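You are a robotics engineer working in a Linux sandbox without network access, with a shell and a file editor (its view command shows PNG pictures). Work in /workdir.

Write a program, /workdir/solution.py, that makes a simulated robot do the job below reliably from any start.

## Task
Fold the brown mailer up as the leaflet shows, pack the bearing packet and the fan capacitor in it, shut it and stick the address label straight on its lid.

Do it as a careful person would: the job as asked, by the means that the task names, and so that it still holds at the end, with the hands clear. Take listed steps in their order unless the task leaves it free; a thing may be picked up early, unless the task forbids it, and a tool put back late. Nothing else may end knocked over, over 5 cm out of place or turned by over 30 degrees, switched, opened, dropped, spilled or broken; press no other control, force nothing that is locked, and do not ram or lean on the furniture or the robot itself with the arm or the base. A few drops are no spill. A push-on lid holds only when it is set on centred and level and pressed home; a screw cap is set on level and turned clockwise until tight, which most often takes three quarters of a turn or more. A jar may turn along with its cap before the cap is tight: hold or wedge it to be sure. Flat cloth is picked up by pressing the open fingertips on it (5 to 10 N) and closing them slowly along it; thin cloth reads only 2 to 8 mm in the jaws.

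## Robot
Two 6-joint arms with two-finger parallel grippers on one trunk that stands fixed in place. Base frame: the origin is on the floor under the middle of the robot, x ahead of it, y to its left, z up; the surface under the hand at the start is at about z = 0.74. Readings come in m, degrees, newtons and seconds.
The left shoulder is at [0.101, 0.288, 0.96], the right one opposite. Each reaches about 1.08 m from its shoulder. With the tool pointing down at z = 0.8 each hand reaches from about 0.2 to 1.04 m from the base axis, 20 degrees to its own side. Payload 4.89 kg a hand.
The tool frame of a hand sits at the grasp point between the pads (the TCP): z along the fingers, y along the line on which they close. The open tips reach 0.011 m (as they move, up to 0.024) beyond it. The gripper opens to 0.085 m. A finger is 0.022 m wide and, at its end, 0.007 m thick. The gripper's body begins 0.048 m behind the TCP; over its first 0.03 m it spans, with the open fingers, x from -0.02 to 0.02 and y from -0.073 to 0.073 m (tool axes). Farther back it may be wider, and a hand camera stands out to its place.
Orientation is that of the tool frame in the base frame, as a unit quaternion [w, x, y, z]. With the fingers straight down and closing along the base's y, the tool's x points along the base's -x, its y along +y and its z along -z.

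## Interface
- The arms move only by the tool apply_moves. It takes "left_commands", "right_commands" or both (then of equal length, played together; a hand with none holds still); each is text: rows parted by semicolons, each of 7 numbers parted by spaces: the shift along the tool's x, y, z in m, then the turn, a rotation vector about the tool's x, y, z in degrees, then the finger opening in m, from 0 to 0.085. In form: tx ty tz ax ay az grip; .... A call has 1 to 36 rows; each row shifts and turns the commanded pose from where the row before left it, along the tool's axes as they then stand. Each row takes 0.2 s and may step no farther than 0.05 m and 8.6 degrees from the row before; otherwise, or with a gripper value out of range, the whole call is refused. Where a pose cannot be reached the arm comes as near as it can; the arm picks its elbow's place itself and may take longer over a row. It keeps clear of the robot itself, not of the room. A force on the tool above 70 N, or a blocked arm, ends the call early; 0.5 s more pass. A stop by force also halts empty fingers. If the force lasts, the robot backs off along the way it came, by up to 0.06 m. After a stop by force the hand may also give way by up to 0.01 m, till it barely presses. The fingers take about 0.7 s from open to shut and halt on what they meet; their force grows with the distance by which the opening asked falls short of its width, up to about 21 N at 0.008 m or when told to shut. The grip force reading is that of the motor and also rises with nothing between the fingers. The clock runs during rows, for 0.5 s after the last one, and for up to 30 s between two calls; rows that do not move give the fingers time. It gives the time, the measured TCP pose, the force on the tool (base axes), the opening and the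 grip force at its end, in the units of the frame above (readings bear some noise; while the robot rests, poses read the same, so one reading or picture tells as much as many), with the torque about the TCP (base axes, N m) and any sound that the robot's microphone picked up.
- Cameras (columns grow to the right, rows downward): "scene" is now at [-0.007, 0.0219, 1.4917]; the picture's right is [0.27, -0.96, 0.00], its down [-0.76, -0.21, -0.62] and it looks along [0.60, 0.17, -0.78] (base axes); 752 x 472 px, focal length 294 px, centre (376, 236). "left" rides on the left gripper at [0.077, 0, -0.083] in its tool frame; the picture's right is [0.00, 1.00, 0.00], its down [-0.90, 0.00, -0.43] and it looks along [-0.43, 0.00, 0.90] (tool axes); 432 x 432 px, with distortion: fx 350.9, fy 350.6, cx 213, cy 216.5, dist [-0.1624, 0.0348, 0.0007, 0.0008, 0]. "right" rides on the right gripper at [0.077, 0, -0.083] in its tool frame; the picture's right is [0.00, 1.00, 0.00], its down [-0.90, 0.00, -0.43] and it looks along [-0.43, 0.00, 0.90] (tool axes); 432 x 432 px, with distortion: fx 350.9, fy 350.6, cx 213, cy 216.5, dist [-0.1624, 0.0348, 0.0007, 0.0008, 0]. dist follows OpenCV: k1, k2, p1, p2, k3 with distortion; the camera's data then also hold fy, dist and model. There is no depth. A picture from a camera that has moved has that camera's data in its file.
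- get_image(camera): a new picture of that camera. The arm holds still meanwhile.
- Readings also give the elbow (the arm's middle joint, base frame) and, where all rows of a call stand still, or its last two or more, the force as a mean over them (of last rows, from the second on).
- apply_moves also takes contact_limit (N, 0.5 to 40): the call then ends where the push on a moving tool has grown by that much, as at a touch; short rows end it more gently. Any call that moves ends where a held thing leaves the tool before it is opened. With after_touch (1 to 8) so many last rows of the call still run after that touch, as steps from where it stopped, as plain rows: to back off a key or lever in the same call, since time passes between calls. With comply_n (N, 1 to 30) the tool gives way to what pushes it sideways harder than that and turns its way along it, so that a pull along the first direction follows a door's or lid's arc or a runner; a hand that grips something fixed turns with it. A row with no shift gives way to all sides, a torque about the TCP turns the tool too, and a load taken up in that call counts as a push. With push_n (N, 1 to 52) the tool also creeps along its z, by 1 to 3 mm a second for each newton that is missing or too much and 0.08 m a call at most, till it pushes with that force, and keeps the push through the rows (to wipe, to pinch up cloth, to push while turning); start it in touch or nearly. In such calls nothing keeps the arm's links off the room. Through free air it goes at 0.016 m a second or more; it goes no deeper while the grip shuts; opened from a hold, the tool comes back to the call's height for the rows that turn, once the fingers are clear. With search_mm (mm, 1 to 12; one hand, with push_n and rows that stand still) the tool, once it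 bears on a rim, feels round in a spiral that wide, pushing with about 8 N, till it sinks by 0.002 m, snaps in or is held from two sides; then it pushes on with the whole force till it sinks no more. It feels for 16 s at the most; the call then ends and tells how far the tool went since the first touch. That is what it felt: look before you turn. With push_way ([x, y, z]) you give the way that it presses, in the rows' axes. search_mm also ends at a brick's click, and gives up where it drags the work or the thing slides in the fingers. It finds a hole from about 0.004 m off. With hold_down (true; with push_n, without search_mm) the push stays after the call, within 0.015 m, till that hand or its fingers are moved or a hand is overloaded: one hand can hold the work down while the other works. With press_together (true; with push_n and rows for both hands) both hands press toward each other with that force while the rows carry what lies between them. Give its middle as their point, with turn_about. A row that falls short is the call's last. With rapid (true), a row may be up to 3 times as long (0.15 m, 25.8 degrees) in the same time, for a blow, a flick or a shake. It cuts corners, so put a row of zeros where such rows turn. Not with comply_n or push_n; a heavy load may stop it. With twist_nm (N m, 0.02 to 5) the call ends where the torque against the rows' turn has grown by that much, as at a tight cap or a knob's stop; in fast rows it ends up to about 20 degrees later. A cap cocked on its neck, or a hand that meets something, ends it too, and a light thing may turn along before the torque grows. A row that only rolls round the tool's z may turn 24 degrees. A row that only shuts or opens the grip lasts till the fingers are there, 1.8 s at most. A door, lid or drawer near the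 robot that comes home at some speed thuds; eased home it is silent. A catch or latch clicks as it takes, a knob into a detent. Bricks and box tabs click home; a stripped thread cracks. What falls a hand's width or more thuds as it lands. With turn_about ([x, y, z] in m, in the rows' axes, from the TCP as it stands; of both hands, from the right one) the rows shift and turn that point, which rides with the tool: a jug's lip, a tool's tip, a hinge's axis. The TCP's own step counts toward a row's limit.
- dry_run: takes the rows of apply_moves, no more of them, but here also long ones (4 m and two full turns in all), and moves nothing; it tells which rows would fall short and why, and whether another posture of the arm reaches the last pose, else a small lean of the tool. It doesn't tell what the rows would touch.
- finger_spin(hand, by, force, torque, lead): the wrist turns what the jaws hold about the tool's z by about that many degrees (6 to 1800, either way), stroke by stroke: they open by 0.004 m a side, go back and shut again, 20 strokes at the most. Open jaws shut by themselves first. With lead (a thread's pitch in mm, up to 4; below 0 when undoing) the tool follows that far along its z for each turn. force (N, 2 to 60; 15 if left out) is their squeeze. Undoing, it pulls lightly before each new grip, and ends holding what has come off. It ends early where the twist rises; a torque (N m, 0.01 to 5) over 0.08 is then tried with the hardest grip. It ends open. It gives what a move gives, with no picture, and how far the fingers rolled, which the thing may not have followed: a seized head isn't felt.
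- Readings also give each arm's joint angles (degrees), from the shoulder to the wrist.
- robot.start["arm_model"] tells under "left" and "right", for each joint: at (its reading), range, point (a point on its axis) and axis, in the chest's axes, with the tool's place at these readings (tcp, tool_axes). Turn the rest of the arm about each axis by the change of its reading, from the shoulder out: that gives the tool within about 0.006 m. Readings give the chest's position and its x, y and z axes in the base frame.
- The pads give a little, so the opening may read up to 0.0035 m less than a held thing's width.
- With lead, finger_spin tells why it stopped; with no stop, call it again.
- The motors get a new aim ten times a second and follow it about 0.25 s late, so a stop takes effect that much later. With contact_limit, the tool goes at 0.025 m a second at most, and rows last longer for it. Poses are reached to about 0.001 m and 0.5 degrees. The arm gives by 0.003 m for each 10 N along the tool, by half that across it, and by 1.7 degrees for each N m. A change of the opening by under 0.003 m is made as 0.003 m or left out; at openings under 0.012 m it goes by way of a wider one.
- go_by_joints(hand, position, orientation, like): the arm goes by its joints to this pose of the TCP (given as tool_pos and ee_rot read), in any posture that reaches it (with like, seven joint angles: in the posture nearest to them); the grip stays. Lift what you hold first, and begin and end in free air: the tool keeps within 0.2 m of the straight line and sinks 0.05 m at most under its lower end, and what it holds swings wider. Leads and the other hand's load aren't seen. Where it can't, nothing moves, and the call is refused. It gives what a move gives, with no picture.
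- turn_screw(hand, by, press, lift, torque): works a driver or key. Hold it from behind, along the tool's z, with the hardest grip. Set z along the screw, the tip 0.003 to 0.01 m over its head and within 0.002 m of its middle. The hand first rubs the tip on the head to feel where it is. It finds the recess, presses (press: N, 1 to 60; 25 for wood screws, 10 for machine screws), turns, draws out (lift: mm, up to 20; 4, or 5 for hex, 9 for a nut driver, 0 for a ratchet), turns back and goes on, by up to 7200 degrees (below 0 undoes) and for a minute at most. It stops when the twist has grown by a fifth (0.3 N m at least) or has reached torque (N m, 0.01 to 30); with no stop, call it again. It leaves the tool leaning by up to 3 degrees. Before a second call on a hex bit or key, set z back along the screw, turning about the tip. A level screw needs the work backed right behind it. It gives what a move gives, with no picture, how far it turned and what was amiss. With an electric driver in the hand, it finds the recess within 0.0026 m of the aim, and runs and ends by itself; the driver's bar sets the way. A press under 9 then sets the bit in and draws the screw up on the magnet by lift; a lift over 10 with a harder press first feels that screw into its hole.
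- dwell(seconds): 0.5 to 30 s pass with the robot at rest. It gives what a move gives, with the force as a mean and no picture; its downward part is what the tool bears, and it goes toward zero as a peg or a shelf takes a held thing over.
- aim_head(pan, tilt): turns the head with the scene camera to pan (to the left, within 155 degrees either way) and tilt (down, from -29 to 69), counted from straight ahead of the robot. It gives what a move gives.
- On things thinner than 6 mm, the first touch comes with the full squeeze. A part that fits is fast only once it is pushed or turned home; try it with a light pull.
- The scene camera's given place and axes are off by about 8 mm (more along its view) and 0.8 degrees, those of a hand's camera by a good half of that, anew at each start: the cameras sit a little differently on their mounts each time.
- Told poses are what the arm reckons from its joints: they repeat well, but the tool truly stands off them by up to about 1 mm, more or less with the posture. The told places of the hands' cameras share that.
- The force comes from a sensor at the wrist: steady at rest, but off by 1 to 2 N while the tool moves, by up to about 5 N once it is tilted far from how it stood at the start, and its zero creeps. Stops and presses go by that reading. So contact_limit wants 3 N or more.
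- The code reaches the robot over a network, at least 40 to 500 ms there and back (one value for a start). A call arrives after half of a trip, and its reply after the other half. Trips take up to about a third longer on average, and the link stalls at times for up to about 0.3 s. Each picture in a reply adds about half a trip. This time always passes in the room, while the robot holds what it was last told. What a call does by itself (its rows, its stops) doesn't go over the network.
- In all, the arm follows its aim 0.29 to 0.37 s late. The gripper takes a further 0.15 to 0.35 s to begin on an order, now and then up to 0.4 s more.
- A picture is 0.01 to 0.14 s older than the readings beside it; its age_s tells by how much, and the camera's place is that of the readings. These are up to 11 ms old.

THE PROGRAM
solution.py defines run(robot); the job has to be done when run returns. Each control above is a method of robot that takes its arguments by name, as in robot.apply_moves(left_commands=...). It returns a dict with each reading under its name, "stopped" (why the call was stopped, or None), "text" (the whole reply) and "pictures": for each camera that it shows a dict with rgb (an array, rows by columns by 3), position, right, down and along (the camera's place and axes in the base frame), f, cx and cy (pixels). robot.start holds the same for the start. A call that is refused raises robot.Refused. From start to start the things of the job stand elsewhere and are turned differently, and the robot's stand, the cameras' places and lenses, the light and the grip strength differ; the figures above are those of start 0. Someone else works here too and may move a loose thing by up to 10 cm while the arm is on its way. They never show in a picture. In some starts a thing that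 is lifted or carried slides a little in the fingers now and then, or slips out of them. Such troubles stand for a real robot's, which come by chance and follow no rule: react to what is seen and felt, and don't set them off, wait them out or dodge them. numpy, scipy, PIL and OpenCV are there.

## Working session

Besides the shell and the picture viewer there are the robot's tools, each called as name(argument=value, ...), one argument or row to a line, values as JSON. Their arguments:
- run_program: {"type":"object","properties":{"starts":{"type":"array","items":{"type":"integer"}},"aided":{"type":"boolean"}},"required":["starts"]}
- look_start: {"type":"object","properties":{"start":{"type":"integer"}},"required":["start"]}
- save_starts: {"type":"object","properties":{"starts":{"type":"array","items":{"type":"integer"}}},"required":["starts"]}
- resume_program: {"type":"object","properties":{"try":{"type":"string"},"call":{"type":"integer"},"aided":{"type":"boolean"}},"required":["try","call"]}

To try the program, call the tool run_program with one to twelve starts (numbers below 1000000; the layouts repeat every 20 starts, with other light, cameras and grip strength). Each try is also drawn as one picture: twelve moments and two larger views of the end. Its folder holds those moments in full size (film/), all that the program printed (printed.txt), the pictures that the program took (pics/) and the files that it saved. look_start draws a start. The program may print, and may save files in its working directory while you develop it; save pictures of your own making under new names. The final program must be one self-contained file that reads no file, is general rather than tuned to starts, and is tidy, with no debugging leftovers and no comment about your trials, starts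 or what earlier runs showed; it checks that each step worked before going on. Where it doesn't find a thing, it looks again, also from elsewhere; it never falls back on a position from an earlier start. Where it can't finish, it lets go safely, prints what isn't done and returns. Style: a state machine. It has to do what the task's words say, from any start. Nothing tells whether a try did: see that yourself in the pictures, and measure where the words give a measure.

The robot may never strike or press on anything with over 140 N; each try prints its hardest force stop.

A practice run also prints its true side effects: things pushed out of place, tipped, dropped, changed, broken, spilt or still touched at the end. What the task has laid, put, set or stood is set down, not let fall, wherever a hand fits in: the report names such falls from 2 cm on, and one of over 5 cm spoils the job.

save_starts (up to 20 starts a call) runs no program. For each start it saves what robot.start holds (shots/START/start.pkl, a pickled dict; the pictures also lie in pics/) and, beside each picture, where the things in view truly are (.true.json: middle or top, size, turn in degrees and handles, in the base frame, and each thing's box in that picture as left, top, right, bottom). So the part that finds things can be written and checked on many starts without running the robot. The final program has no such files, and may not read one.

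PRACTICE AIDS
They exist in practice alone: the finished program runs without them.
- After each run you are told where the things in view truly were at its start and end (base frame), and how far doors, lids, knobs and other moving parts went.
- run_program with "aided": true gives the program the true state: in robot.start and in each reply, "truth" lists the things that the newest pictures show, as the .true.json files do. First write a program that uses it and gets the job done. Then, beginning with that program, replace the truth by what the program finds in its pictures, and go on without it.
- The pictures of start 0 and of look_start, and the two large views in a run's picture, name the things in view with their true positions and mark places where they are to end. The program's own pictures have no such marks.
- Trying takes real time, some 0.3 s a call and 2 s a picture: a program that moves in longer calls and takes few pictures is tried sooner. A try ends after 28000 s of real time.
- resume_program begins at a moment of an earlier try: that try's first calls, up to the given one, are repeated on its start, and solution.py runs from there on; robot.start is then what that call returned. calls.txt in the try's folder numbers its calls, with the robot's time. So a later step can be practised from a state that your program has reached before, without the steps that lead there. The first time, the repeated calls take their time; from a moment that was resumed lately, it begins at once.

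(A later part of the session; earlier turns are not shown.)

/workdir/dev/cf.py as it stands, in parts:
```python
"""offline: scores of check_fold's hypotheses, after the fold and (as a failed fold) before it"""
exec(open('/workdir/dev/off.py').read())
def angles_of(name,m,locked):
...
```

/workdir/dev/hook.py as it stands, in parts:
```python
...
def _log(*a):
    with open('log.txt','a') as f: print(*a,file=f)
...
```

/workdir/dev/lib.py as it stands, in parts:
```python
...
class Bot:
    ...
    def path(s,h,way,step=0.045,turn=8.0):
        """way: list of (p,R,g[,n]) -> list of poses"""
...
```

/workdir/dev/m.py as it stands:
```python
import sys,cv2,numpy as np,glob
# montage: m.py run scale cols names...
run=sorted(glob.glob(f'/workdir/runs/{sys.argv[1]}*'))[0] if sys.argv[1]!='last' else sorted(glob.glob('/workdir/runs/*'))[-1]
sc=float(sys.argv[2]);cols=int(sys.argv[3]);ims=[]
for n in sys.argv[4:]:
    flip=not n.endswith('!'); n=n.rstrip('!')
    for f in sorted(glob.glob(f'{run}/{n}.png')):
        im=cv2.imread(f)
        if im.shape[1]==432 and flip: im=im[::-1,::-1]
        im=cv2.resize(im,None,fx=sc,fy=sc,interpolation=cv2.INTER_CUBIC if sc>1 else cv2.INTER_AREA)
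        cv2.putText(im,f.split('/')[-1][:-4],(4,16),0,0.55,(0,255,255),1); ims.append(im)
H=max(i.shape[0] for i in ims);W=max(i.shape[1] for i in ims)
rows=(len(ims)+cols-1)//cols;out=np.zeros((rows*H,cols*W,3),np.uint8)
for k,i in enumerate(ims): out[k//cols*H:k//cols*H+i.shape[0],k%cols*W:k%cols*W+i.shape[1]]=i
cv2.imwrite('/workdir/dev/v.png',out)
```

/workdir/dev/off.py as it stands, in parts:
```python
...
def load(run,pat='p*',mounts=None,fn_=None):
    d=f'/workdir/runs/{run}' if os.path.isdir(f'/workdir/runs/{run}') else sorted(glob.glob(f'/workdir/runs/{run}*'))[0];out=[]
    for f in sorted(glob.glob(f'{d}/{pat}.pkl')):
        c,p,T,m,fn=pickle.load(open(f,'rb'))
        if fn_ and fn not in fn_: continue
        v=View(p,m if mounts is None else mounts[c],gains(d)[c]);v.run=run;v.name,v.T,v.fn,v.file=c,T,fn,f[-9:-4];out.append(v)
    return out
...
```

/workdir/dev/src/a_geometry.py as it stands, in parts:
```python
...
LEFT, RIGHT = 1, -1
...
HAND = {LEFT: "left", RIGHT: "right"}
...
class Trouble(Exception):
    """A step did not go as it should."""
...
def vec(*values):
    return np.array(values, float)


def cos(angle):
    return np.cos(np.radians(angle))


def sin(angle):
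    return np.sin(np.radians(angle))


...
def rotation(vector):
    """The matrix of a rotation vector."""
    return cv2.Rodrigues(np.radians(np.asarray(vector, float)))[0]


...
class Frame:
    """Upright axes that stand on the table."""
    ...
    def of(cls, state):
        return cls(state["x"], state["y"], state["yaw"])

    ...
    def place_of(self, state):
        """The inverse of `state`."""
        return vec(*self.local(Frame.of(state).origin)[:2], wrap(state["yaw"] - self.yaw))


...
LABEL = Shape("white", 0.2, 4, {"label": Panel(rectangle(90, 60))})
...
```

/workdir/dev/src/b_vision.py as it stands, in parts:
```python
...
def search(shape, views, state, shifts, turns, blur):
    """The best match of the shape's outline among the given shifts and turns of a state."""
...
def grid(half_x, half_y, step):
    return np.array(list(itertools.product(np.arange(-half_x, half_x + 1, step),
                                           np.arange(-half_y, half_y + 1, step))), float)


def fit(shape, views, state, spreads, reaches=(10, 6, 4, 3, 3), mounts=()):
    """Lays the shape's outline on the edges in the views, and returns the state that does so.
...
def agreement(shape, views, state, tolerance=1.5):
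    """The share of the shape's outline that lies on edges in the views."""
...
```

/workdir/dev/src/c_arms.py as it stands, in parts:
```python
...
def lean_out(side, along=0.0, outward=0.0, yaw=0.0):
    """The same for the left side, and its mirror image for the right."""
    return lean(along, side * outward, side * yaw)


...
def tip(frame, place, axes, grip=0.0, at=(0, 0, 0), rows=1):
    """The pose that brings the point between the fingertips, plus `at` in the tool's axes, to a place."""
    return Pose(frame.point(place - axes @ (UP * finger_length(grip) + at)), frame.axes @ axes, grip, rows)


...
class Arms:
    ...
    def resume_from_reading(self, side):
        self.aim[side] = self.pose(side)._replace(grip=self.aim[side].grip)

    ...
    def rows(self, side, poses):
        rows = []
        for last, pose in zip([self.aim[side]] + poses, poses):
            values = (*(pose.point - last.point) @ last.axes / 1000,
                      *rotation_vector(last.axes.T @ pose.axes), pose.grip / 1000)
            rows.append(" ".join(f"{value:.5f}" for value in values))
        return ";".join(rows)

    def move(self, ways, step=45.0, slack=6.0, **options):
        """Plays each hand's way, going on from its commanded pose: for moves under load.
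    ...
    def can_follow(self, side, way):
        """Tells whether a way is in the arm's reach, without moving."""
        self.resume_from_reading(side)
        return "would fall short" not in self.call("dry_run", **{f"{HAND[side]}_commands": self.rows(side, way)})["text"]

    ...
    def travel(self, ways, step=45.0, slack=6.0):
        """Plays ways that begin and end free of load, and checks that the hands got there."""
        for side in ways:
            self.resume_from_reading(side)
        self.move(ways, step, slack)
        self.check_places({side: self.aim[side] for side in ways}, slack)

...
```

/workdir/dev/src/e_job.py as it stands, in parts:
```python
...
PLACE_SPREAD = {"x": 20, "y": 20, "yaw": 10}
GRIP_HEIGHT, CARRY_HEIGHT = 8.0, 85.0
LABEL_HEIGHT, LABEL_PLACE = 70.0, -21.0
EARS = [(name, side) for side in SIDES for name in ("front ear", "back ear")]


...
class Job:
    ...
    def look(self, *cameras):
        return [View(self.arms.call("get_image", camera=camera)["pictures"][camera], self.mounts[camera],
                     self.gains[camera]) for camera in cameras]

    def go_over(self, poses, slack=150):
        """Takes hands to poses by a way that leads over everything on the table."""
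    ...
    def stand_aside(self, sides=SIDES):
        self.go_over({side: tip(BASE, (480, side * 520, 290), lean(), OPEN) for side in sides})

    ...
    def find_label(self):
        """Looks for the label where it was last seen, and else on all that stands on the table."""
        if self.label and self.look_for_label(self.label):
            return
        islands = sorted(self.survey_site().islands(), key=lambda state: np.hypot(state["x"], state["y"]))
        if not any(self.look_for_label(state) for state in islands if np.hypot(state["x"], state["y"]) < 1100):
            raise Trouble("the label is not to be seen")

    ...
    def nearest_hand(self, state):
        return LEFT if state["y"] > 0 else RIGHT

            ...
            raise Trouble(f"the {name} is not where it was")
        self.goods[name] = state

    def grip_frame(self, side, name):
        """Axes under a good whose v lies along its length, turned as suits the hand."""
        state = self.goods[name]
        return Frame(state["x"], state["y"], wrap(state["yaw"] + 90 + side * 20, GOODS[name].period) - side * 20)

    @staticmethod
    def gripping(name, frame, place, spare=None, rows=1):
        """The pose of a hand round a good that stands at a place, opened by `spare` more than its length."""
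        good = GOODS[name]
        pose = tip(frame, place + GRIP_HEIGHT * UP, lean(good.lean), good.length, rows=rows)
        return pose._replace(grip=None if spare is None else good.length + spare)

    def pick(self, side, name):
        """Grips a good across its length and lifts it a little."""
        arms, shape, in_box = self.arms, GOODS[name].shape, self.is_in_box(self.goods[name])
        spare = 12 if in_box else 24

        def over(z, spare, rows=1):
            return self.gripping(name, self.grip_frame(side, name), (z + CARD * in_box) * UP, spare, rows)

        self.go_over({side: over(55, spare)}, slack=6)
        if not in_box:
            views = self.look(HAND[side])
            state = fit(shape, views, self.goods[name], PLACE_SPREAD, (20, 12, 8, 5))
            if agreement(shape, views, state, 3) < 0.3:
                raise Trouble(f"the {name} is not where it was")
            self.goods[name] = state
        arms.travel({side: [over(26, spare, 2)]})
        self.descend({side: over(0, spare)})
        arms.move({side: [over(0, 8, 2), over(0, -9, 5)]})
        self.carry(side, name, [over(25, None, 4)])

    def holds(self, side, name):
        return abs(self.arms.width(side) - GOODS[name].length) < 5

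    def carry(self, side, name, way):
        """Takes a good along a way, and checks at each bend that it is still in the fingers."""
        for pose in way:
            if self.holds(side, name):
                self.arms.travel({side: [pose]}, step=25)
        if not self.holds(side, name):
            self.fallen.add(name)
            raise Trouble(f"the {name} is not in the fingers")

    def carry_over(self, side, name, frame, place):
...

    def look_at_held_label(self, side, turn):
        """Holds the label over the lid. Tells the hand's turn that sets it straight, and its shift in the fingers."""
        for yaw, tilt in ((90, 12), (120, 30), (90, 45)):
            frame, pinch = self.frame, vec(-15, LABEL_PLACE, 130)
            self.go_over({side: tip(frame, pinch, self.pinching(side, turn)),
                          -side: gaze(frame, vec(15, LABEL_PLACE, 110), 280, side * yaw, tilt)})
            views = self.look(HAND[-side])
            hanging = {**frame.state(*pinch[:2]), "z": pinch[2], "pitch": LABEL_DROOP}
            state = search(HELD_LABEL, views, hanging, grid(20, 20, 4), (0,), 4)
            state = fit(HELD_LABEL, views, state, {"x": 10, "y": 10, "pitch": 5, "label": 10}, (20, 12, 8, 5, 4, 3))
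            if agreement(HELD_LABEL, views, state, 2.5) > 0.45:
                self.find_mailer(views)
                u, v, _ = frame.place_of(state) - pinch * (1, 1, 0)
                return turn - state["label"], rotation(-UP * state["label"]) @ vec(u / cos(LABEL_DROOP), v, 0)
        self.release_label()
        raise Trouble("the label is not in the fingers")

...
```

```bash
cd /workdir; cat dev/src/d_plan.py; python3 - <<'EOF'
import json,glob
for k in range(20):
    f=glob.glob(f'/workdir/shots/{k}/pics/*scene.true.json') or glob.glob(f'/workdir/shots/{k}/*scene.true.json')
    if not f: print(k,'none');continue
    T=json.load(open(f[0]))
    T=T if isinstance(T,list) else T.get('things',T)
    for t in T:
        if t['name']=='address label': print(k,[round(1000*c) for c in t['centre']],round((t['yaw']+180)%180-90,1))
EOF
```

```text
# ---------------------------------------------------------------- planning on the table

OVERHANG_DEPTH, BOX_DEPTH = 23.0, 85.0
EASY_REACH = 760.0
BALANCE = 55.0
PLAY = 1.5
CORNER = vec(HALF_DEPTH + PAD_HALF_WIDTH + PLAY, EAR_END + PAD + PLAY, 0)

# Two fingertips in opposite inner corners of the blank cage it. `corners` holds the left
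# and the right hand's corner, `easy` the blank's yaw at which the hands stand side by side.
Cage = namedtuple("Cage", "corners easy")
CAGES = [Cage({side: CORNER * (side * along, side * across, 0) for side in SIDES}, easy)
         for along, across, easy in ((-1, 1, -25), (1, 1, 25), (1, -1, 155), (-1, -1, 205))]
PUSH = Cage({side: CORNER * (1, side, 0) for side in SIDES}, 0)


class Site:
    """The table from above, in axes that lie on its front edge, with what stands on it."""

    CELL = 4.0
    LOW, HIGH = vec(-300, -900), vec(800, 900)

    def __init__(self, frame, views, mailer, goods):
        self.frame, self.goods = frame, goods
        u, v = np.meshgrid(*(np.arange(low, high, self.CELL) for low, high in zip(self.LOW, self.HIGH)), indexing="ij")
        points = frame.point(np.stack([u, v, 0 * u], axis=-1))
        free = u < 20
        for view in views:
            covered = view.silhouette(MAILER, mailer)
            near = cv2.dilate(covered, np.ones((5, 5), np.uint8)) > 0
            table = view.colours["ground"].inside | (covered > 0) | near & view.colours["card"].inside
            free |= view.sample(table, view.project(points)) > 0.5
        for state in goods.values():
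            free |= np.linalg.norm(points - Frame.of(state).origin, axis=-1) < 60
        self.standing = cv2.morphologyEx((~free).astype(np.uint8), cv2.MORPH_OPEN, np.ones((5, 5), np.uint8))

    def islands(self):
        """The front ends of the small things that stand by themselves."""
        count, numbers = cv2.connectedComponents(self.standing)
        islands = [self.LOW + self.CELL * np.argwhere(numbers == number) for number in range(1, count)]
        return [self.frame.state(*island[island[:, 0] < island[:, 0].min() + 60].mean(axis=0))
                for island in islands if 50 ** 2 < len(island) * self.CELL ** 2 < 260 ** 2]

    def cells(self, places):
        return ((places[..., :2] - self.LOW) / self.CELL)[..., ::-1]

    def room(self, standing=True, goods=()):
        """A function that tells how far places are from the standing things and the named goods."""
        taken = self.standing * np.uint8(standing)
        for name in goods:
            corners = Frame.of(self.goods[name]).point([(u, v, 0) for u, v in GOODS[name].footprint])
            cv2.fillConvexPoly(taken, np.round(16 * self.cells(self.frame.local(corners))).astype(np.int32), 1, shift=4)
        distance = self.CELL * np.minimum(cv2.distanceTransform(1 - taken, cv2.DIST_L2, 5), 100)
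        return lambda places: View.sample(distance, self.cells(places))


def folding_room(site, goods, across):
    """How much room is to spare for the hands if the blank is folded at these places along the edge."""
    def least(room, *zones):
        zone = np.vstack([grid(length / 2, width, 10) + (length / 2, 0) for length, width in zones])
        return room(zone + np.column_stack([0 * across, across])[:, None]).min(axis=1)

    return np.minimum(least(site.room(), (220, 340), (340, 150)),
                      least(site.room(False, goods), (300, 240), (340, 150)))


def plan_slide(site, mailer, goods, shoulders):
    """The strokes that bring the blank before the edge, lid away from it, past the named goods.

    Each stroke is a cage and a list of the blank's states. None if there is no way.
    """
    step, turn, regrip = 12.0, 6.0, 400.0
    start = site.frame.place_of(Frame.of(mailer).state(BALANCE))
    u = start[0] + step * np.arange(min(0, np.ceil((45 - start[0]) / step)), max(1, (330 - start[0]) / step))
    v = start[1] + step * np.arange(-35, 36)
    yaws = start[2] + np.arange(0, 360, turn)
    middles = np.stack(np.meshgrid(u, v, indexing="ij"), axis=-1).reshape(-1, 1, 2)
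    first = np.linalg.norm(middles[:, 0] - start[:2], axis=1).argmin()

    def placed(points, yaw):
        return middles + ((points - BALANCE * ALONG) @ rotation(UP * yaw).T)[:, :2]

    anything, standing = site.room(True, goods), site.room()
    gaps = np.array([anything(placed(MAILER.points[::3], yaw)).min(axis=1) for yaw in yaws])
    blank_cost = np.where(gaps >= min(10, gaps[0, first] - 1), 1 + (np.maximum(35 - gaps, 0) / 10) ** 2, np.inf)
    costs = np.full((len(CAGES), *gaps.shape), np.inf)
    for (index, cage), (layer, yaw) in itertools.product(enumerate(CAGES), enumerate(yaws)):
        if abs(wrap(yaw - cage.easy)) <= 74:
            fingers = placed(np.array([cage.corners[side] for side in SIDES]), yaw)
            stretch = np.linalg.norm(fingers - [site.frame.local(shoulders[side])[:2] for side in SIDES], axis=-1)
            fits = (anything(fingers) > 20) & (standing(fingers) > 65) & (stretch < 880)
            crowding = (np.maximum(110 - standing(fingers).min(axis=1), 0) / 20) ** 2
            overhang = 20 * np.maximum(6 - fingers[..., 0].min(axis=1), 0)
            costs[index, layer] = np.where(fits.all(axis=1), blank_cost[layer] + crowding + overhang, np.inf)
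    costs = costs.reshape(len(CAGES), len(yaws), len(u), len(v))
    costs[:, :, [0, -1]] = np.where(np.isclose(u[[0, -1], None], start[0]), costs[:, :, [0, -1]], np.inf)

    nodes = np.arange(costs.size).reshape(costs.shape)
    usable = np.flatnonzero(np.isfinite(costs))
    where = np.array(np.unravel_index(usable, costs.shape))
    moves = [((0, *move), np.linalg.norm(move * vec(20, step, step)), 0)
             for move in itertools.product((-1, 0, 1), repeat=3) if any(move)]
    moves += [((change, 0, 0, 0), 0, regrip) for change in range(1, len(CAGES))]
    links = []
    for move, length, extra in moves:
        targets = np.ravel_multi_index(where + np.array(move)[:, None], costs.shape, ("wrap", "wrap", "clip", "clip"))
        keep = np.isfinite(costs.flat[targets])
        links.append((usable[keep], targets[keep], length * costs.flat[targets[keep]] + extra))
    sources, targets, weights = (np.concatenate(column) for column in zip(*links))
    graph = coo_matrix((weights, (sources, targets)), shape=(costs.size, costs.size)).tocsr()
    totals, before, _ = dijkstra(graph, indices=nodes.reshape(len(CAGES), len(yaws), -1)[:, 0, first],
                                 return_predecessors=True, min_only=True)

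    base_y = site.frame.point(np.column_stack([0 * v, v, 0 * v]))[:, 1]
    spare = folding_room(site, goods, v)
    place_cost = np.where((spare > 8) & (np.abs(base_y - 40) < 160),
                          ((base_y - 20) / 4) ** 2 + 20 * np.maximum(30 - spare, 0), np.inf)
    staged = (np.abs(wrap(yaws)) <= turn / 2)[:, None, None] & (np.abs(u - 160) <= 20)[:, None]
    totals = np.where(staged, totals.reshape(costs.shape) + place_cost, np.inf)
    if not np.isfinite(totals.min()):
        return None
    path = [totals.argmin()]
    while before[path[-1]] >= 0:
        path.append(before[path[-1]])
    strokes = []
    for index, group in itertools.groupby(zip(*np.unravel_index(path[::-1], costs.shape)), key=lambda node: node[0]):
        states = [Frame.of(site.frame.state(u[row], v[column], yaws[layer])).state(-BALANCE)
                  for _, layer, row, column in group]
        strokes.append((CAGES[index], states))
    return strokes


def plan_parking(site, name, strokes, shoulder):
    """The nearest place for a good that is clear of the blank's way and of the folding."""
    places = grid(180, 800, 15) + (240, 0)
    way = np.vstack([MAILER.place(state, MAILER.owners, MAILER.points)[::6] for _, states in strokes for state in states])
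    last = site.frame.place_of(strokes[-1][1][-1])
    way = np.vstack([site.frame.local(way)[:, :2], grid(160, 250, 20) + (160, last[1])])
    from_way = np.linalg.norm(places[:, None] - way, axis=-1).min(axis=1)
    from_others = site.room(True, [other for other in site.goods if other != name])(places[None])[0]
    stretch = np.linalg.norm(places - site.frame.local(shoulder)[:2], axis=1)
    cost = np.linalg.norm(places - site.frame.place_of(site.goods[name])[:2], axis=1)
    cost += 10 * np.maximum(95 - from_others, 0) + 10 * np.maximum(90 - from_way, 0)
    cost[(from_way < 55) | (from_others < 55) | (stretch > EASY_REACH - 60) | (stretch < 400)] = np.inf
    if not np.isfinite(cost.min()):
        raise Trouble(f"there is no free place for the {name}")
    return places[cost.argmin()]


def plan_station(site, label, side):
    """The place for the packed box: in easy reach, and clear of the hand that fetches the label."""
    places = grid(90, 300, 10) + (BOX_DEPTH + 90, 0)
    zone = grid(115, 150, 10) + (45, 0)
    spare = site.room()(zone + places[:, None]).min(axis=1)
    approach = site.frame.local(Frame.of(label).point(np.linspace(-200 * ALONG, 0 * ALONG, 20)))[:, :2]
    outside = np.maximum(np.abs(approach - places[:, None]) - (HALF_DEPTH, HALF_WIDTH), 0)
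    from_approach = np.linalg.norm(outside, axis=-1).min(axis=1)
    x, y, _ = site.frame.point(np.column_stack([places, np.zeros(len(places))])).T
    cost = np.hypot(2 * (x - 550), y + side * 90) + 10 * np.maximum(20 - spare, 0) + 10 * np.maximum(70 - from_approach, 0)
    return site.frame.state(*places[cost.argmin()])
0 [745, -123, 810] -27.0
1 [585, -279, 810] -34.0
2 [721, -198, 810] -36.0
3 [562, -246, 810] 21.0
4 [806, -261, 810] -37.0
5 [792, -137, 810] -7.0
6 [510, -286, 810] 8.0
7 [926, -406, 810] 29.0
8 [825, -233, 810] 3.0
9 [711, -475, 810] 10.0
10 [882, -254, 810] 26.0
11 [807, -191, 810] 22.0
12 [601, -286, 810] 8.0
13 [737, -273, 810] 30.0
14 [809, -424, 810] 7.0
15 [748, -281, 810] 9.0
16 [766, -416, 810] 23.0
17 [720, -216, 810] -31.0
18 [789, -250, 810] -10.0
19 [598, -190, 810] -23.0
```

```bash
cd /workdir; python3 - <<'EOF'
import json,glob
f=(glob.glob('/workdir/shots/6/pics/*scene.true.json')+glob.glob('/workdir/shots/6/*scene.true.json'))[0]
T=json.load(open(f)); T=T if isinstance(T,list) else T.get('things',T)
for t in T:
    if 'label' in t['name']: print(t)
EOF
grep -h "SEEN held" runs/08*/log.txt | cut -c1-120; python3 dev/m.py 088_start70 2 2 p0322 p0325
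```

```text
{'name': 'address label', 'centre': [0.51, -0.286, 0.81], 'size': [0.06, 0.09, 0.0], 'yaw': -82.0, 'tilt': 0, 'foot_top_z': [0.809, 0.811], 'box': [492, 236, 521, 262]}
{'name': 'label feeder', 'centre': [0.565, -0.278, 0.792], 'size': [0.09, 0.15, 0.104], 'yaw': -82.0, 'tilt': 0, 'foot_top_z': [0.74, 0.844], 'box': [476, 211, 514, 264]}
   SEEN held label (np.float64(0.5730381663038835), array([ 2.41420637, -0.97943095,  0.        ]))
   SEEN held label (np.float64(-27.64633562832387), array([4.7514137 , 0.58511347, 0.        ]))
   SEEN held label (np.float64(-17.76654149781045), array([ 3.31145783, -1.447061  ,  0.        ]))
   SEEN held label (np.float64(0.24266410383370565), array([5.65904007, 0.94566769, 0.        ]))
   SEEN held label (np.float64(0.125973157121351), array([2.55840219, 1.25789082, 0.        ]))
   SEEN held label (np.float64(0.05043077690995238), array([5.91024918, 0.48733553, 0.        ]))
   SEEN held label (np.float64(-0.21104835232413902), array([2.06298416, 0.92790591, 0.        ]))
   SEEN held label (np.float64(-0.9618452713030434), array([2.85605498, 0.04746107, 0.        ]))
   SEEN held label (np.float64(-0.24886458998607341), array([ 1.07098995, -0.34264193,  0.        ]))
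   SEEN held label (np.float64(-1.2016999365608227), array([1.57368989, 0.83667017, 0.        ]))
   SEEN held label (np.float64(0.3240989821667829), array([3.07650299, 1.77673922, 0.        ]))
   SEEN held label (np.float64(0.2531668778396012), array([1.89071658, 0.54463054, 0.        ]))
   SEEN held label (np.float64(-0.4021723526922807), array([ 4.49397785, -2.22343319,  0.        ]))
```

View /workdir/dev/v.png

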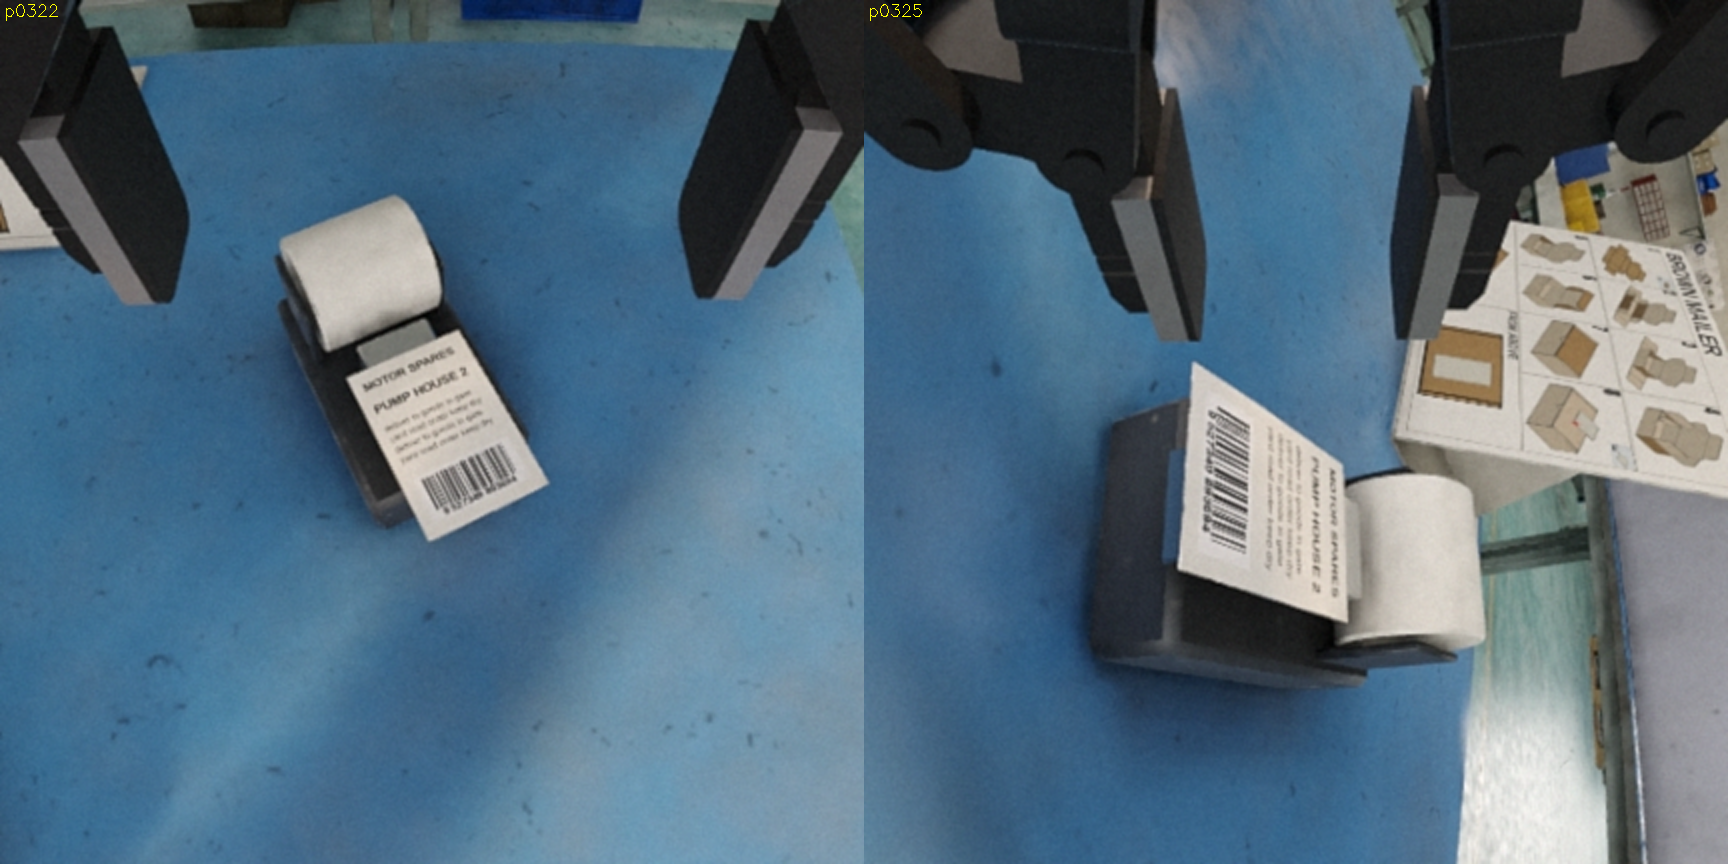

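```bash
cd /workdir; cat > dev/x.py <<'EOF'
def experiment(j):
    j.stand_aside()
    side=RIGHT
    opts=[(0,30),(15,30),(28,30),(-28,30),(0,45),(15,45),(28,45),(-28,45),(40,30),(40,45),(0,58),(28,58)]
    _log('opts',opts)
    for x,y in itertools.product((450,510,570),(-120,-200,-286,-380)):
        for yaw in (-35,0,35):
            frame=Frame(x,y,yaw);res=''
            for turn,dip in opts:
                axes=rotation(vec(sin(dip),0,cos(dip))*turn*side)@lean_out(side,dip-90,0,-90)
                at=lambda u,z:tip(frame,vec(u,0,z),axes,34)
                res+='Y' if j.arms.can_follow(side,[at(-90,200),at(-90,130),at(-62,75),at(-29,75),at(-60,160)]) else '.'
                if len(res)%4==0: res+=''
            _log('GRID',x,y,yaw,res[:4],res[4:8],res[8:])
EOF
dev/mk runs/088_start66/state_0366_peel_label.pk dev/x.py
```

```text
(no output)
```

resume_program(
  try="088_start66",
  call=366,
  aided=true,
)

```text
start 66: the program ran to its end; ended at 838 s after 433 calls; force stops 1, the hardest at 70 N; side effects: none; picture: runs/089_start66/film.png
truly, at the start (base frame, m): brown mailer middle [0.563, 0.084, 0.741], turned -29.0 degrees; bearing packet middle [0.451, 0.319, 0.749], turned -131.0 degrees; brown mailer inside top [0.565, 0.088, 0.743], turned -29.0 degrees; fan capacitor middle [0.552, 0.485, 0.749], turned 167.0 degrees; address label middle [0.51, -0.286, 0.81], turned -82.0 degrees; brown mailer left lid wing middle [0.557, 0.3, 0.741], turned to 0.0 degrees (shut 90.0, open 0.0); brown mailer left back ear middle [0.501, 0.224, 0.741], turned to 0.0 degrees (shut 90.0, open 0.0); brown mailer lid middle [0.653, 0.245, 0.741], turned to -0.0 degrees (shut 90.0, open 0.0); brown mailer tuck flap middle [0.695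, 0.322, 0.741], turned to -0.0 degrees (shut 90.0, open 0.0); brown mailer back wall middle [0.608, 0.166, 0.741], turned to -0.0 degrees (shut 90.0, open 0.0); brown mailer left wall top middle [0.419, 0.164, 0.741], turned to 0.0 degrees (shut 90.0, open 0.0); brown mailer left outer wall middle [0.45, 0.147, 0.741], turned to 0.0 degrees (shut 90.0, open 0.0); brown mailer left inner wall middle [0.389, 0.181, 0.741], turned to 0.0 degrees (shut 90.0, open 0.0); label feeder middle [0.565, -0.278, 0.792], turned -82.0 degrees; brown mailer right front ear middle [0.626, -0.055, 0.741], turned to -0.0 degrees (shut 90.0, open 0.0); brown mailer right lid wing middle [0.75, 0.193, 0.741], turned to 0.0 degrees (shut 90.0, open 0.0)
truly, at the end (base frame, m): brown mailer middle [0.549, 0.087, 0.741], turned -90.0 degrees; bearing packet middle [0.581, 0.108, 0.752], turned -86.0 degrees; fan capacitor middle [0.534, 0.065, 0.752], turned -90.0 degrees; address label middle [0.51, -0.286, 0.81], turned -82.0 degrees; label feeder middle [0.565, -0.278, 0.792], turned -82.0 degrees; brown mailer left wall top middle [0.549, 0.182, 0.805], turned to 83.7 degrees (shut 90.0, open 0.0); brown mailer left outer wall middle [0.549, 0.186, 0.773], turned to 89.6 degrees (shut 90.0, open 0.0); brown mailer left inner wall middle [0.549, 0.178, 0.774], turned to 95.6 degrees (shut 90.0, open 0.0); brown mailer left lid wing middle [0.549, 0.174, 0.779], turned to 89.0 degrees (shut 90.0, open 0.0); brown mailer left back ear middle [0.582, 0.182, 0.771], turned to 89.6 degrees (shut 90.0, open 0.0)
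truly, parts that move: brown mailer left lid wing turns from 90 (shut) to 0 (open) degrees: 0 at the start, 0 to 93.4 on the way, 89 at the end; brown mailer left back ear turns from 90 (shut) to 0 (open) degrees: 0 at the start, -37.7 to 142 on the way, 89.6 at the end; brown mailer lid turns from 90 (shut) to 0 (open) degrees: -0 at the start, -0 to 91 on the way, 91 at the end; brown mailer tuck flap turns from 90 (shut) to 0 (open) degrees: -0 at the start, -0 to 108 on the way, 88.6 at the end; brown mailer back wall turns from 90 (shut) to 0 (open) degrees: -0 at the start, -0.5 to 150.6 on the way, 91.2 at the end; brown mailer left wall top turns from 90 (shut) to 0 (open) degrees: 0 at the start, 0 to 97.8 on the way, 83.7 at the end; brown mailer left outer wall turns from 90 (shut) to 0 (open) degrees: 0 at the start, 0 to 90.3 on the way, 89.6 at the end; brown mailer left inner wall turns from 90 (shut) to 0 (open) degrees: 0 at the start, 0 to 97.8 on the way, 95.6 at the end
```

```bash
cd /workdir; grep -h "GRID\|opts" runs/089_start66/log.txt
```

```text
opts [(0, 30), (15, 30), (28, 30), (-28, 30), (0, 45), (15, 45), (28, 45), (-28, 45), (40, 30), (40, 45), (0, 58), (28, 58)]
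GRID 450 -120 -35 YYY. YYYY YYYY
GRID 450 -120 0 YYY. YYY. YYYY
GRID 450 -120 35 .... ..Y. .YYY
GRID 450 -200 -35 YYY. YYYY YYYY
GRID 450 -200 0 .YY. .YY. YYYY
GRID 450 -200 35 .... .... ....
GRID 450 -286 -35 YYY. YYY. YYYY
GRID 450 -286 0 ..Y. ..Y. YY.Y
GRID 450 -286 35 .... .... ....
GRID 450 -380 -35 .YY. .YY. YYYY
GRID 450 -380 0 .... .... ....
GRID 450 -380 35 .... .... ....
GRID 510 -120 -35 YYY. YYYY YYYY
GRID 510 -120 0 YYY. YYYY YYYY
GRID 510 -120 35 .Y.Y YYYY .YYY
GRID 510 -200 -35 YYY. YYYY YYYY
GRID 510 -200 0 YYY. YYY. YYYY
GRID 510 -200 35 .... ...Y .YYY
GRID 510 -286 -35 YYY. YYY. YYYY
GRID 510 -286 0 .YY. .YY. YYYY
GRID 510 -286 35 .... .... ..Y.
GRID 510 -380 -35 YYY. YYY. YYYY
GRID 510 -380 0 .... .... YY.Y
GRID 510 -380 35 .... .... ..Y.
GRID 570 -120 -35 YYYY YYYY YYYY
GRID 570 -120 0 YYYY YYYY YYYY
GRID 570 -120 35 YYYY YYYY YYYY
GRID 570 -200 -35 YYYY YYYY YYYY
GRID 570 -200 0 YYY. YYYY YYYY
GRID 570 -200 35 ..Y. YYYY YYYY
GRID 570 -286 -35 YYYY YYYY YYYY
GRID 570 -286 0 .YY. YYY. YYYY
GRID 570 -286 35 .... Y... .YYY
GRID 570 -380 -35 YYY. YYY. YYYY
GRID 570 -380 0 ..Y. .YYY YYYY
GRID 570 -380 35 .... Y... ..YY
```

```bash
cd /workdir; python3 - <<'EOF'
p='dev/src/e_job.py';s=open(p).read()
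a=s.index('    @staticmethod\n    def pinching');b=s.index('    def look_at_held_label')
s=s[:a]+'''    @staticmethod
    def pinching(side, turn, dip=30):
        """The axes of a hand with one finger above the label's end and one below, turned in the pads' plane."""
        return rotation(vec(sin(dip), 0, cos(dip)) * turn) @ lean_out(side, dip - 90, 0, -90)

    def peel_label(self):
        """Peels the label off its feeder by its free end, from straight ahead if the arm has room for that."""
        self.find_label()
        arms, frame, side = self.arms, Frame.of(self.label), self.nearest_hand(self.label)

        def at(u, z, grip, rows=1):
            return tip(frame, vec(u - 0.06 * abs(turn), 0, z), self.pinching(side, side * turn, dip), grip, rows=rows)

        self.stand_aside([side])
        for turn, dip in PINCHES:
            if arms.can_follow(side, [at(-95, 200, 34), at(-95, 130, 34), at(-66, 73, 34), at(-29, 75, 34)]):
                break
        else:
            raise Trouble("the label is out of reach")
        self.go_over({side: at(-90, 130, 34)}, slack=6)
        views = self.look(HAND[side])
        state = fit(LABEL, views, search(LABEL, views, self.label, grid(40, 40, 4), (0,), 4), PLACE_SPREAD)
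        if agreement(LABEL, views, state, 2.5) < 0.4 or np.abs(frame.place_of(state)).max() > 9:
            raise Trouble("the label has been moved")
        arms.travel({side: [at(-62, 75, 34, 3), at(-29, 75, 34, 8)]})
        arms.move({side: [at(-29, 75, grip, 2) for grip in (28, 22, 16, 10, 0, 0, 0)]})
        self.label_grip = side, side * turn
        arms.kept_shut.add(side)
        arms.move({side: [at(-29, 84, 0, 5), at(-35, 112, 0, 10), at(-60, 160, 0, 8)]})
        return "lay_label"

'''+s[b:]
s=s.replace('''LABEL_HEIGHT, LABEL_PLACE = 70.0, -21.0
''','''LABEL_HEIGHT, LABEL_PLACE = 70.0, -21.0
PINCHES = [(turn, dip) for dip in (30, 45) for turn in (0, 15, 28)] + [(40, 30), (40, 45), (-28, 45)]
''')
open(p,'w').write(s)
EOF
cat > dev/tl.py <<'EOF'
exec(open('/workdir/dev/off.py').read())
import re
for d in sorted(glob.glob('/workdir/runs/08*_start*')):
    run=os.path.basename(d)
    V=load(run,fn_=('peel_label',))
    if not V: continue
    log=open(d+'/log.txt').read()
    for v in V[:2]:
        n=int(v.file[1:]); i=log.find(f'#{n} [')
        m=re.findall(r'SEEN find_label address label ([-\d.]+),([-\d.]+),([-\d.]+)',log[:i])
        if not m: continue
        x,y,yaw=map(float,m[-1]); out=''
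        for dx,dy in((0,0),(30,0),(0,30),(-20,0),(0,-60),(90,0)):
            st=dict(x=x+dx,y=y+dy,yaw=yaw,z=LABEL_HEIGHT)
            s2=fit(LABEL,[v],search(LABEL,[v],st,grid(40,40,4),(0,),4),PLACE_SPREAD)
            out+=' | %.2f %4.1f'%(agreement(LABEL,[v],s2,2.5),np.abs(Frame.of(st).place_of(s2)).max())
        print(run,out)
EOF
python3 dev/tl.py
echo 'PINCHES=[(28,45)]' > dev/x.py; dev/mk runs/088_start66/state_0366_peel_label.pk dev/x.py
```

```text
080_start20  | 0.80  1.4 | 0.80 27.4 | 0.80 28.2 | 0.80 17.3 | 0.35 52.3 | 0.22 41.8
081_start23  | 0.64  2.2 | 0.65 30.3 | 0.65 29.0 | 0.64 16.6 | 0.09 28.6 | 0.47 28.9
081_start32  | 0.76  2.2 | 0.76 32.0 | 0.76 31.6 | 0.76 17.6 | 0.14 39.6 | 0.41 39.0
081_start33  | 0.81  1.0 | 0.81 27.1 | 0.81 26.5 | 0.81 16.4 | 0.35 51.4 | 0.31 44.4
081_start42  | 0.80  1.1 | 0.80 25.2 | 0.80 25.2 | 0.80 15.0 | 0.39 47.3 | 0.20 55.0
088_start61  | 0.82  0.5 | 0.82 25.2 | 0.82 25.2 | 0.82 16.0 | 0.43 49.1 | 0.31 50.6
088_start64  | 0.84  2.0 | 0.84 26.2 | 0.84 25.3 | 0.84 14.1 | 0.35 47.1 | 0.26 54.7
088_start65  | 0.82  1.3 | 0.82 31.1 | 0.82 30.4 | 0.82 18.5 | 0.14 39.2 | 0.35 38.7
088_start67  | 0.78  1.8 | 0.78 27.9 | 0.78 28.0 | 0.78 15.7 | 0.38 50.1 | 0.31 43.4
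088_start68  | 0.78  0.7 | 0.78 30.7 | 0.78 30.1 | 0.78 19.3 | 0.11 40.0 | 0.36 39.8
088_start70  | 0.73  4.2 | 0.73 31.1 | 0.73 29.8 | 0.73 13.8 | 0.39 50.8 | 0.31 37.6
088_start70  | 0.76  4.0 | 0.76 31.0 | 0.76 30.1 | 0.76 14.0 | 0.39 50.6 | 0.32 37.1
088_start71  | 0.76  2.3 | 0.76 30.1 | 0.76 29.8 | 0.76 16.3 | 0.31 53.4 | 0.24 31.8
088_start74  | 0.76  1.5 | 0.76 31.2 | 0.76 31.3 | 0.76 18.4 | 0.11 35.8 | 0.35 39.3
088_start75  | 0.80  0.9 | 0.80 30.4 | 0.80 30.5 | 0.80 18.9 | 0.16 36.0 | 0.30 38.2
```

resume_program(
  try="088_start66",
  call=366,
  aided=true,
)

```text
start 66: the program ran to its end; ended at 911 s after 68 calls; force stops 0; side effects: none; picture: runs/090_start66/film.png
truly, at the start (base frame, m): brown mailer middle [0.563, 0.084, 0.741], turned -29.0 degrees; bearing packet middle [0.451, 0.319, 0.749], turned -131.0 degrees; brown mailer inside top [0.565, 0.088, 0.743], turned -29.0 degrees; fan capacitor middle [0.552, 0.485, 0.749], turned 167.0 degrees; address label middle [0.51, -0.286, 0.81], turned -82.0 degrees; brown mailer left lid wing middle [0.557, 0.3, 0.741], turned to 0.0 degrees (shut 90.0, open 0.0); brown mailer left back ear middle [0.501, 0.224, 0.741], turned to 0.0 degrees (shut 90.0, open 0.0); brown mailer lid middle [0.653, 0.245, 0.741], turned to -0.0 degrees (shut 90.0, open 0.0); brown mailer tuck flap middle [0.695, 0.322, 0.741], turned to -0.0 degrees (shut 90.0, open 0.0); brown mailer back wall middle [0.608, 0.166, 0.741], turned to -0.0 degrees (shut 90.0, open 0.0); brown mailer left wall top middle [0.419, 0.164, 0.741], turned to 0.0 degrees (shut 90.0, open 0.0); brown mailer left outer wall middle [0.45, 0.147, 0.741], turned to 0.0 degrees (shut 90.0, open 0.0); brown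 mailer left inner wall middle [0.389, 0.181, 0.741], turned to 0.0 degrees (shut 90.0, open 0.0); label feeder middle [0.565, -0.278, 0.792], turned -82.0 degrees; brown mailer right front ear middle [0.626, -0.055, 0.741], turned to -0.0 degrees (shut 90.0, open 0.0); brown mailer right lid wing middle [0.75, 0.193, 0.741], turned to 0.0 degrees (shut 90.0, open 0.0)
truly, at the end (base frame, m): address label middle [0.548, 0.063, 0.804], turned -90.0 degrees; label feeder middle [0.565, -0.278, 0.792], turned -82.0 degrees; brown mailer left wall top middle [0.548, 0.182, 0.805], turned to 83.8 degrees (shut 90.0, open 0.0); brown mailer left outer wall middle [0.548, 0.185, 0.773], turned to 89.6 degrees (shut 90.0, open 0.0); brown mailer left inner wall middle [0.548, 0.178, 0.774], turned to 95.5 degrees (shut 90.0, open 0.0); brown mailer left lid wing middle [0.548, 0.174, 0.779], turned to 89.0 degrees (shut 90.0, open 0.0)
truly, parts that move: brown mailer left lid wing turns from 90 (shut) to 0 (open) degrees: 0 at the start, 0 to 89 on the way, 89 at the end; brown mailer left back ear turns from 90 (shut) to 0 (open) degrees: 0 at the start, 0 to 0 on the way, 0 at the end; brown mailer lid turns from 90 (shut) to 0 (open) degrees: -0 at the start, -0 to 91.2 on the way, 91.2 at the end; brown mailer tuck flap turns from 90 (shut) to 0 (open) degrees: -0 at the start, -0 to 88.7 on the way, 88.4 at the end; brown mailer back wall turns from 90 (shut) to 0 (open) degrees: -0 at the start, -0 to 91.2 on the way, 91 at the end; brown mailer left wall top turns from 90 (shut) to 0 (open) degrees: 0 at the start, 0 to 83.8 on the way, 83.8 at the end; brown mailer left outer wall turns from 90 (shut) to 0 (open) degrees: 0 at the start, 0 to 89.6 on the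 way, 89.6 at the end; brown mailer left inner wall turns from 90 (shut) to 0 (open) degrees: 0 at the start, 0 to 95.6 on the way, 95.5 at the end
```

```bash
cd /workdir; cut -c1-170 runs/090_start66/log.txt | grep -v "pic " | sed -n 1,36p; grep "stuck" runs/090_start66/log.txt|tail -1; echo 'PINCHES=[(40,30)]' > dev/x.py; dev/mk runs/088_start66/state_0366_peel_label.pk dev/x.py
```

```text
STATE peel_label call 366
#367 [767] look_for_label:981 r:-103.7,-369.2,274.0 F=0,0,-0 w=85.0 | wL=89 eLB=90 lid=91 tuck=89 B=91 Lt=84 Lo=90 Li=96 eRF=90 wR=89 F=89 Ro=90 Rt=82 Ri=97 eLF=90 eRB=90
   SEEN find_label address label 508.8,-284.9,7.9 err -1.2,1.1,-0.1
#369 [771] stand_aside:907 r:-71.0,-603.9,291.1 F=1,0,-0 w=85.0
#370 [771] can_follow:595 dry every row is in reach
#371 [776] peel_label:1671 r:-131.8,-380.9,130.1 F=0,-0,0 w=34.0
#373 [779] peel_label:1676 r:-70.9,-372.5,74.5 F=-0,0,0 w=34.0
#374 [784] peel_label:1677 r:-69.6,-372.4,79.7 F=2,-0,13 w=3.2 | label@516,-285,78,-82,0
#375 [790] peel_label:1680 r:-101.3,-376.7,158.6 F=1,-0,-0 | label@472,-291,131,-82,50
STATE lay_label call 375
#376 [793] look_at_held_label:1687 l:14.2,-15.2,274.4 F=0,1,-1 w=85.0 r:-16.0,-20.9,130.4 F=-1,0,1 | label@561,62,109,-89,37
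   SEEN agree=0.89 depth=195.7 y=84 yaw=0.3 err -1.1,-2.9,0.3 eLF=81/90 eLB=84/90 wL=84/89 Ro=92/90
   SEEN held label (np.float64(-28.96588557367411), array([ 9.654838  , -2.13348072,  0.        ]))
#378 [798] lay_label:1719 r:-33.2,-18.9,77.2 F=1,0,1 | label@550,63,74,-90,1
#379 [800] lay_label:1720 l:24.3,-20.6,78.2 F=0,0,1
#380 [804] lay_label:1721 l:24.6,-21.0,68.5 F=1,-0,2 STOP stopped in row 13 (left hand): the force on the tool changed by as muc | label@550,63,73,-90,4
#381 [806] lay_label:1722 l:24.6,-21.0,68.1 F=-0,1,6 | label@550,63,73,-90,2
#382 [810] lay_label:1725 l:24.8,-21.0,68.0 F=-0,1,6 r:-95.7,-19.0,102.3 F=1,-0,0 w=8.0 | label@548,63,64,-90,0
#383 [812] lay_label:1726 l:24.4,-21.7,95.6 F=0,0,0 | label@548,63,64,-90,2
#384 [817] stand_aside:907 r:-70.9,-604.0,289.3 F=0,0,0 w=84.8
STATE press_label call 384
#385 [821] view_mailer:918 l:16.4,169.1,314.0 F=1,0,0 w=85.0 r:13.0,-167.9,311.5 F=0,0,-0 w=84.8
   SEEN agree=0.82 depth=195.0 y=84 yaw=0.2 err -1.9,-2.5,0.2 eLF=81/90 eLB=84/90 wL=84/89 Ro=92/90
   SEEN stuck label 0.1,-22.3,-0.6 true -1.0,-24.0,0.0
#389 [826] stand_aside:907 r:-68.9,-605.0,288.6 F=0,-0,0 w=84.8
#390 [830] press_label:1751 l:36.3,-24.1,92.1 F=1,0,0 w=9.2
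#391 [831] press_label:1753 l:35.8,-22.8,71.8 F=1,0,0 w=9.2
#392 [834] press_label:1754 l:35.5,-22.3,65.4 F=1,1,1 w=9.2 STOP stopped in row 10 (left hand): the force on the tool changed by as muc
#393 [835] press_label:1755 l:35.7,-22.3,75.7 F=0,1,-1 w=9.2
#394 [837] press_label:1753 l:19.0,-22.2,71.5 F=0,1,0 w=9.2
#395 [840] press_label:1754 l:17.9,-22.4,64.9 F=-0,1,0 w=9.2 STOP stopped in row 11 (left hand): the force on the tool changed by as muc
#396 [841] press_label:1755 l:17.9,-22.2,74.8 F=1,1,0 w=9.2
#397 [843] press_label:1753 l:-0.3,-22.8,71.7 F=1,1,0 w=9.2
#398 [846] press_label:1754 l:0.1,-22.9,64.2 F=0,1,0 w=9.2 STOP stopped in row 11 (left hand): the force on the tool changed by as muc
#399 [847] press_label:1755 l:0.1,-22.7,73.9 F=1,1,-0 w=9.2
#400 [848] press_label:1753 l:-17.1,-22.6,72.1 F=1,1,-0 w=9.2
   SEEN stuck label 0.3,-21.3,-1.4 true -1.0,-24.0,0.0
```

resume_program(
  try="088_start66",
  call=366,
  aided=true,
)

```text
start 66: the program ran to its end; ended at 898 s after 76 calls; force stops 0; side effects: none; picture: runs/091_start66/film.png
truly, at the start (base frame, m): brown mailer middle [0.563, 0.084, 0.741], turned -29.0 degrees; bearing packet middle [0.451, 0.319, 0.749], turned -131.0 degrees; brown mailer inside top [0.565, 0.088, 0.743], turned -29.0 degrees; fan capacitor middle [0.552, 0.485, 0.749], turned 167.0 degrees; address label middle [0.51, -0.286, 0.81], turned -82.0 degrees; brown mailer left lid wing middle [0.557, 0.3, 0.741], turned to 0.0 degrees (shut 90.0, open 0.0); brown mailer left back ear middle [0.501, 0.224, 0.741], turned to 0.0 degrees (shut 90.0, open 0.0); brown mailer lid middle [0.653, 0.245, 0.741], turned to -0.0 degrees (shut 90.0, open 0.0); brown mailer tuck flap middle [0.695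, 0.322, 0.741], turned to -0.0 degrees (shut 90.0, open 0.0); brown mailer back wall middle [0.608, 0.166, 0.741], turned to -0.0 degrees (shut 90.0, open 0.0); brown mailer left wall top middle [0.419, 0.164, 0.741], turned to 0.0 degrees (shut 90.0, open 0.0); brown mailer left outer wall middle [0.45, 0.147, 0.741], turned to 0.0 degrees (shut 90.0, open 0.0); brown mailer left inner wall middle [0.389, 0.181, 0.741], turned to 0.0 degrees (shut 90.0, open 0.0); label feeder middle [0.565, -0.278, 0.792], turned -82.0 degrees; brown mailer right front ear middle [0.626, -0.055, 0.741], turned to -0.0 degrees (shut 90.0, open 0.0); brown mailer right lid wing middle [0.75, 0.193, 0.741], turned to 0.0 degrees (shut 90.0, open 0.0)
truly, at the end (base frame, m): address label middle [0.51, -0.286, 0.81], turned -82.0 degrees; label feeder middle [0.565, -0.278, 0.792], turned -82.0 degrees; brown mailer left wall top middle [0.549, 0.182, 0.805], turned to 83.7 degrees (shut 90.0, open 0.0); brown mailer left outer wall middle [0.549, 0.186, 0.773], turned to 89.6 degrees (shut 90.0, open 0.0); brown mailer left inner wall middle [0.549, 0.178, 0.774], turned to 95.6 degrees (shut 90.0, open 0.0); brown mailer left lid wing middle [0.549, 0.174, 0.779], turned to 89.0 degrees (shut 90.0, open 0.0)
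truly, parts that move: brown mailer left lid wing turns from 90 (shut) to 0 (open) degrees: 0 at the start, 0 to 89 on the way, 89 at the end; brown mailer left back ear turns from 90 (shut) to 0 (open) degrees: 0 at the start, 0 to 0 on the way, 0 at the end; brown mailer lid turns from 90 (shut) to 0 (open) degrees: -0 at the start, -0 to 91 on the way, 91 at the end; brown mailer tuck flap turns from 90 (shut) to 0 (open) degrees: -0 at the start, -0 to 88.6 on the way, 88.6 at the end; brown mailer back wall turns from 90 (shut) to 0 (open) degrees: -0 at the start, -0 to 91.2 on the way, 91.2 at the end; brown mailer left wall top turns from 90 (shut) to 0 (open) degrees: 0 at the start, 0 to 83.7 on the way, 83.7 at the end; brown mailer left outer wall turns from 90 (shut) to 0 (open) degrees: 0 at the start, 0 to 89.6 on the way, 89.6 at the end; brown mailer left inner wall turns from 90 (shut) to 0 (open) degrees: 0 at the start, 0 to 95.6 on the way, 95.6 at the end
peel_label: the label is out of reach
peel_label: the label is out of reach
peel_label: the label is out of reach
peel_label: the label is out of reach
peel_label: the label is out of reach
Gave up at 'peel_label'. Not done: labelling.
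```

```bash
cd /workdir; cut -c1-200 runs/091_start66/log.txt | head -8
cat > dev/x.py <<'EOF'
def experiment(j):
    j.stand_aside()
    side=RIGHT
    for yaw in (4,8,12):
      frame=Frame(510,-286,yaw)
      for turn,dip in [(t,d) for d in (30,45,55) for t in (0,15,28,40)]:
        axes=rotation(vec(sin(dip),0,cos(dip))*turn*side)@lean_out(side,dip-90,0,-90)
        at=lambda u,z:tip(frame,vec(u,0,z),axes,34)
        way=[at(-95,200),at(-95,130),at(-66,73),at(-29,75),at(-60,160)]
        j.arms.resume_from_reading(side)
        t=j.arms.robot.dry_run(right_commands=j.arms.rows(side,way))['text']
        _log('GRID',yaw,turn,dip,t.replace('\n',' ')[:330])
EOF
dev/mk runs/088_start66/state_0366_peel_label.pk dev/x.py
```

```text
STATE peel_label call 366
#367 [767] look_for_label:981 r:-103.8,-368.6,273.7 F=0,0,-0 w=85.0 | wL=89 eLB=90 lid=91 tuck=89 B=91 Lt=84 Lo=90 Li=96 eRF=90 wR=89 F=89 Ro=90 Rt=82 Ri=97 eLF=90 eRB=90 mailer@549,87,1,-90,0 packet@
#368 [767] look_for_label:982 pic right
   SEEN find_label address label 508.7,-284.9,7.8 err -1.3,1.1,-0.2
#369 [771] stand_aside:907 r:-70.6,-604.2,290.0 F=1,1,0 w=85.0
#370 [771] can_follow:595 dry right hand would fall short: row 3 (row 3: the arm would meet the robot's body; 
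TROUBLE peel_label the label is out of reach
#371 [773] let_go:862 r:-70.6,-604.2,290.0 F=1,1,0 w=85.0
```

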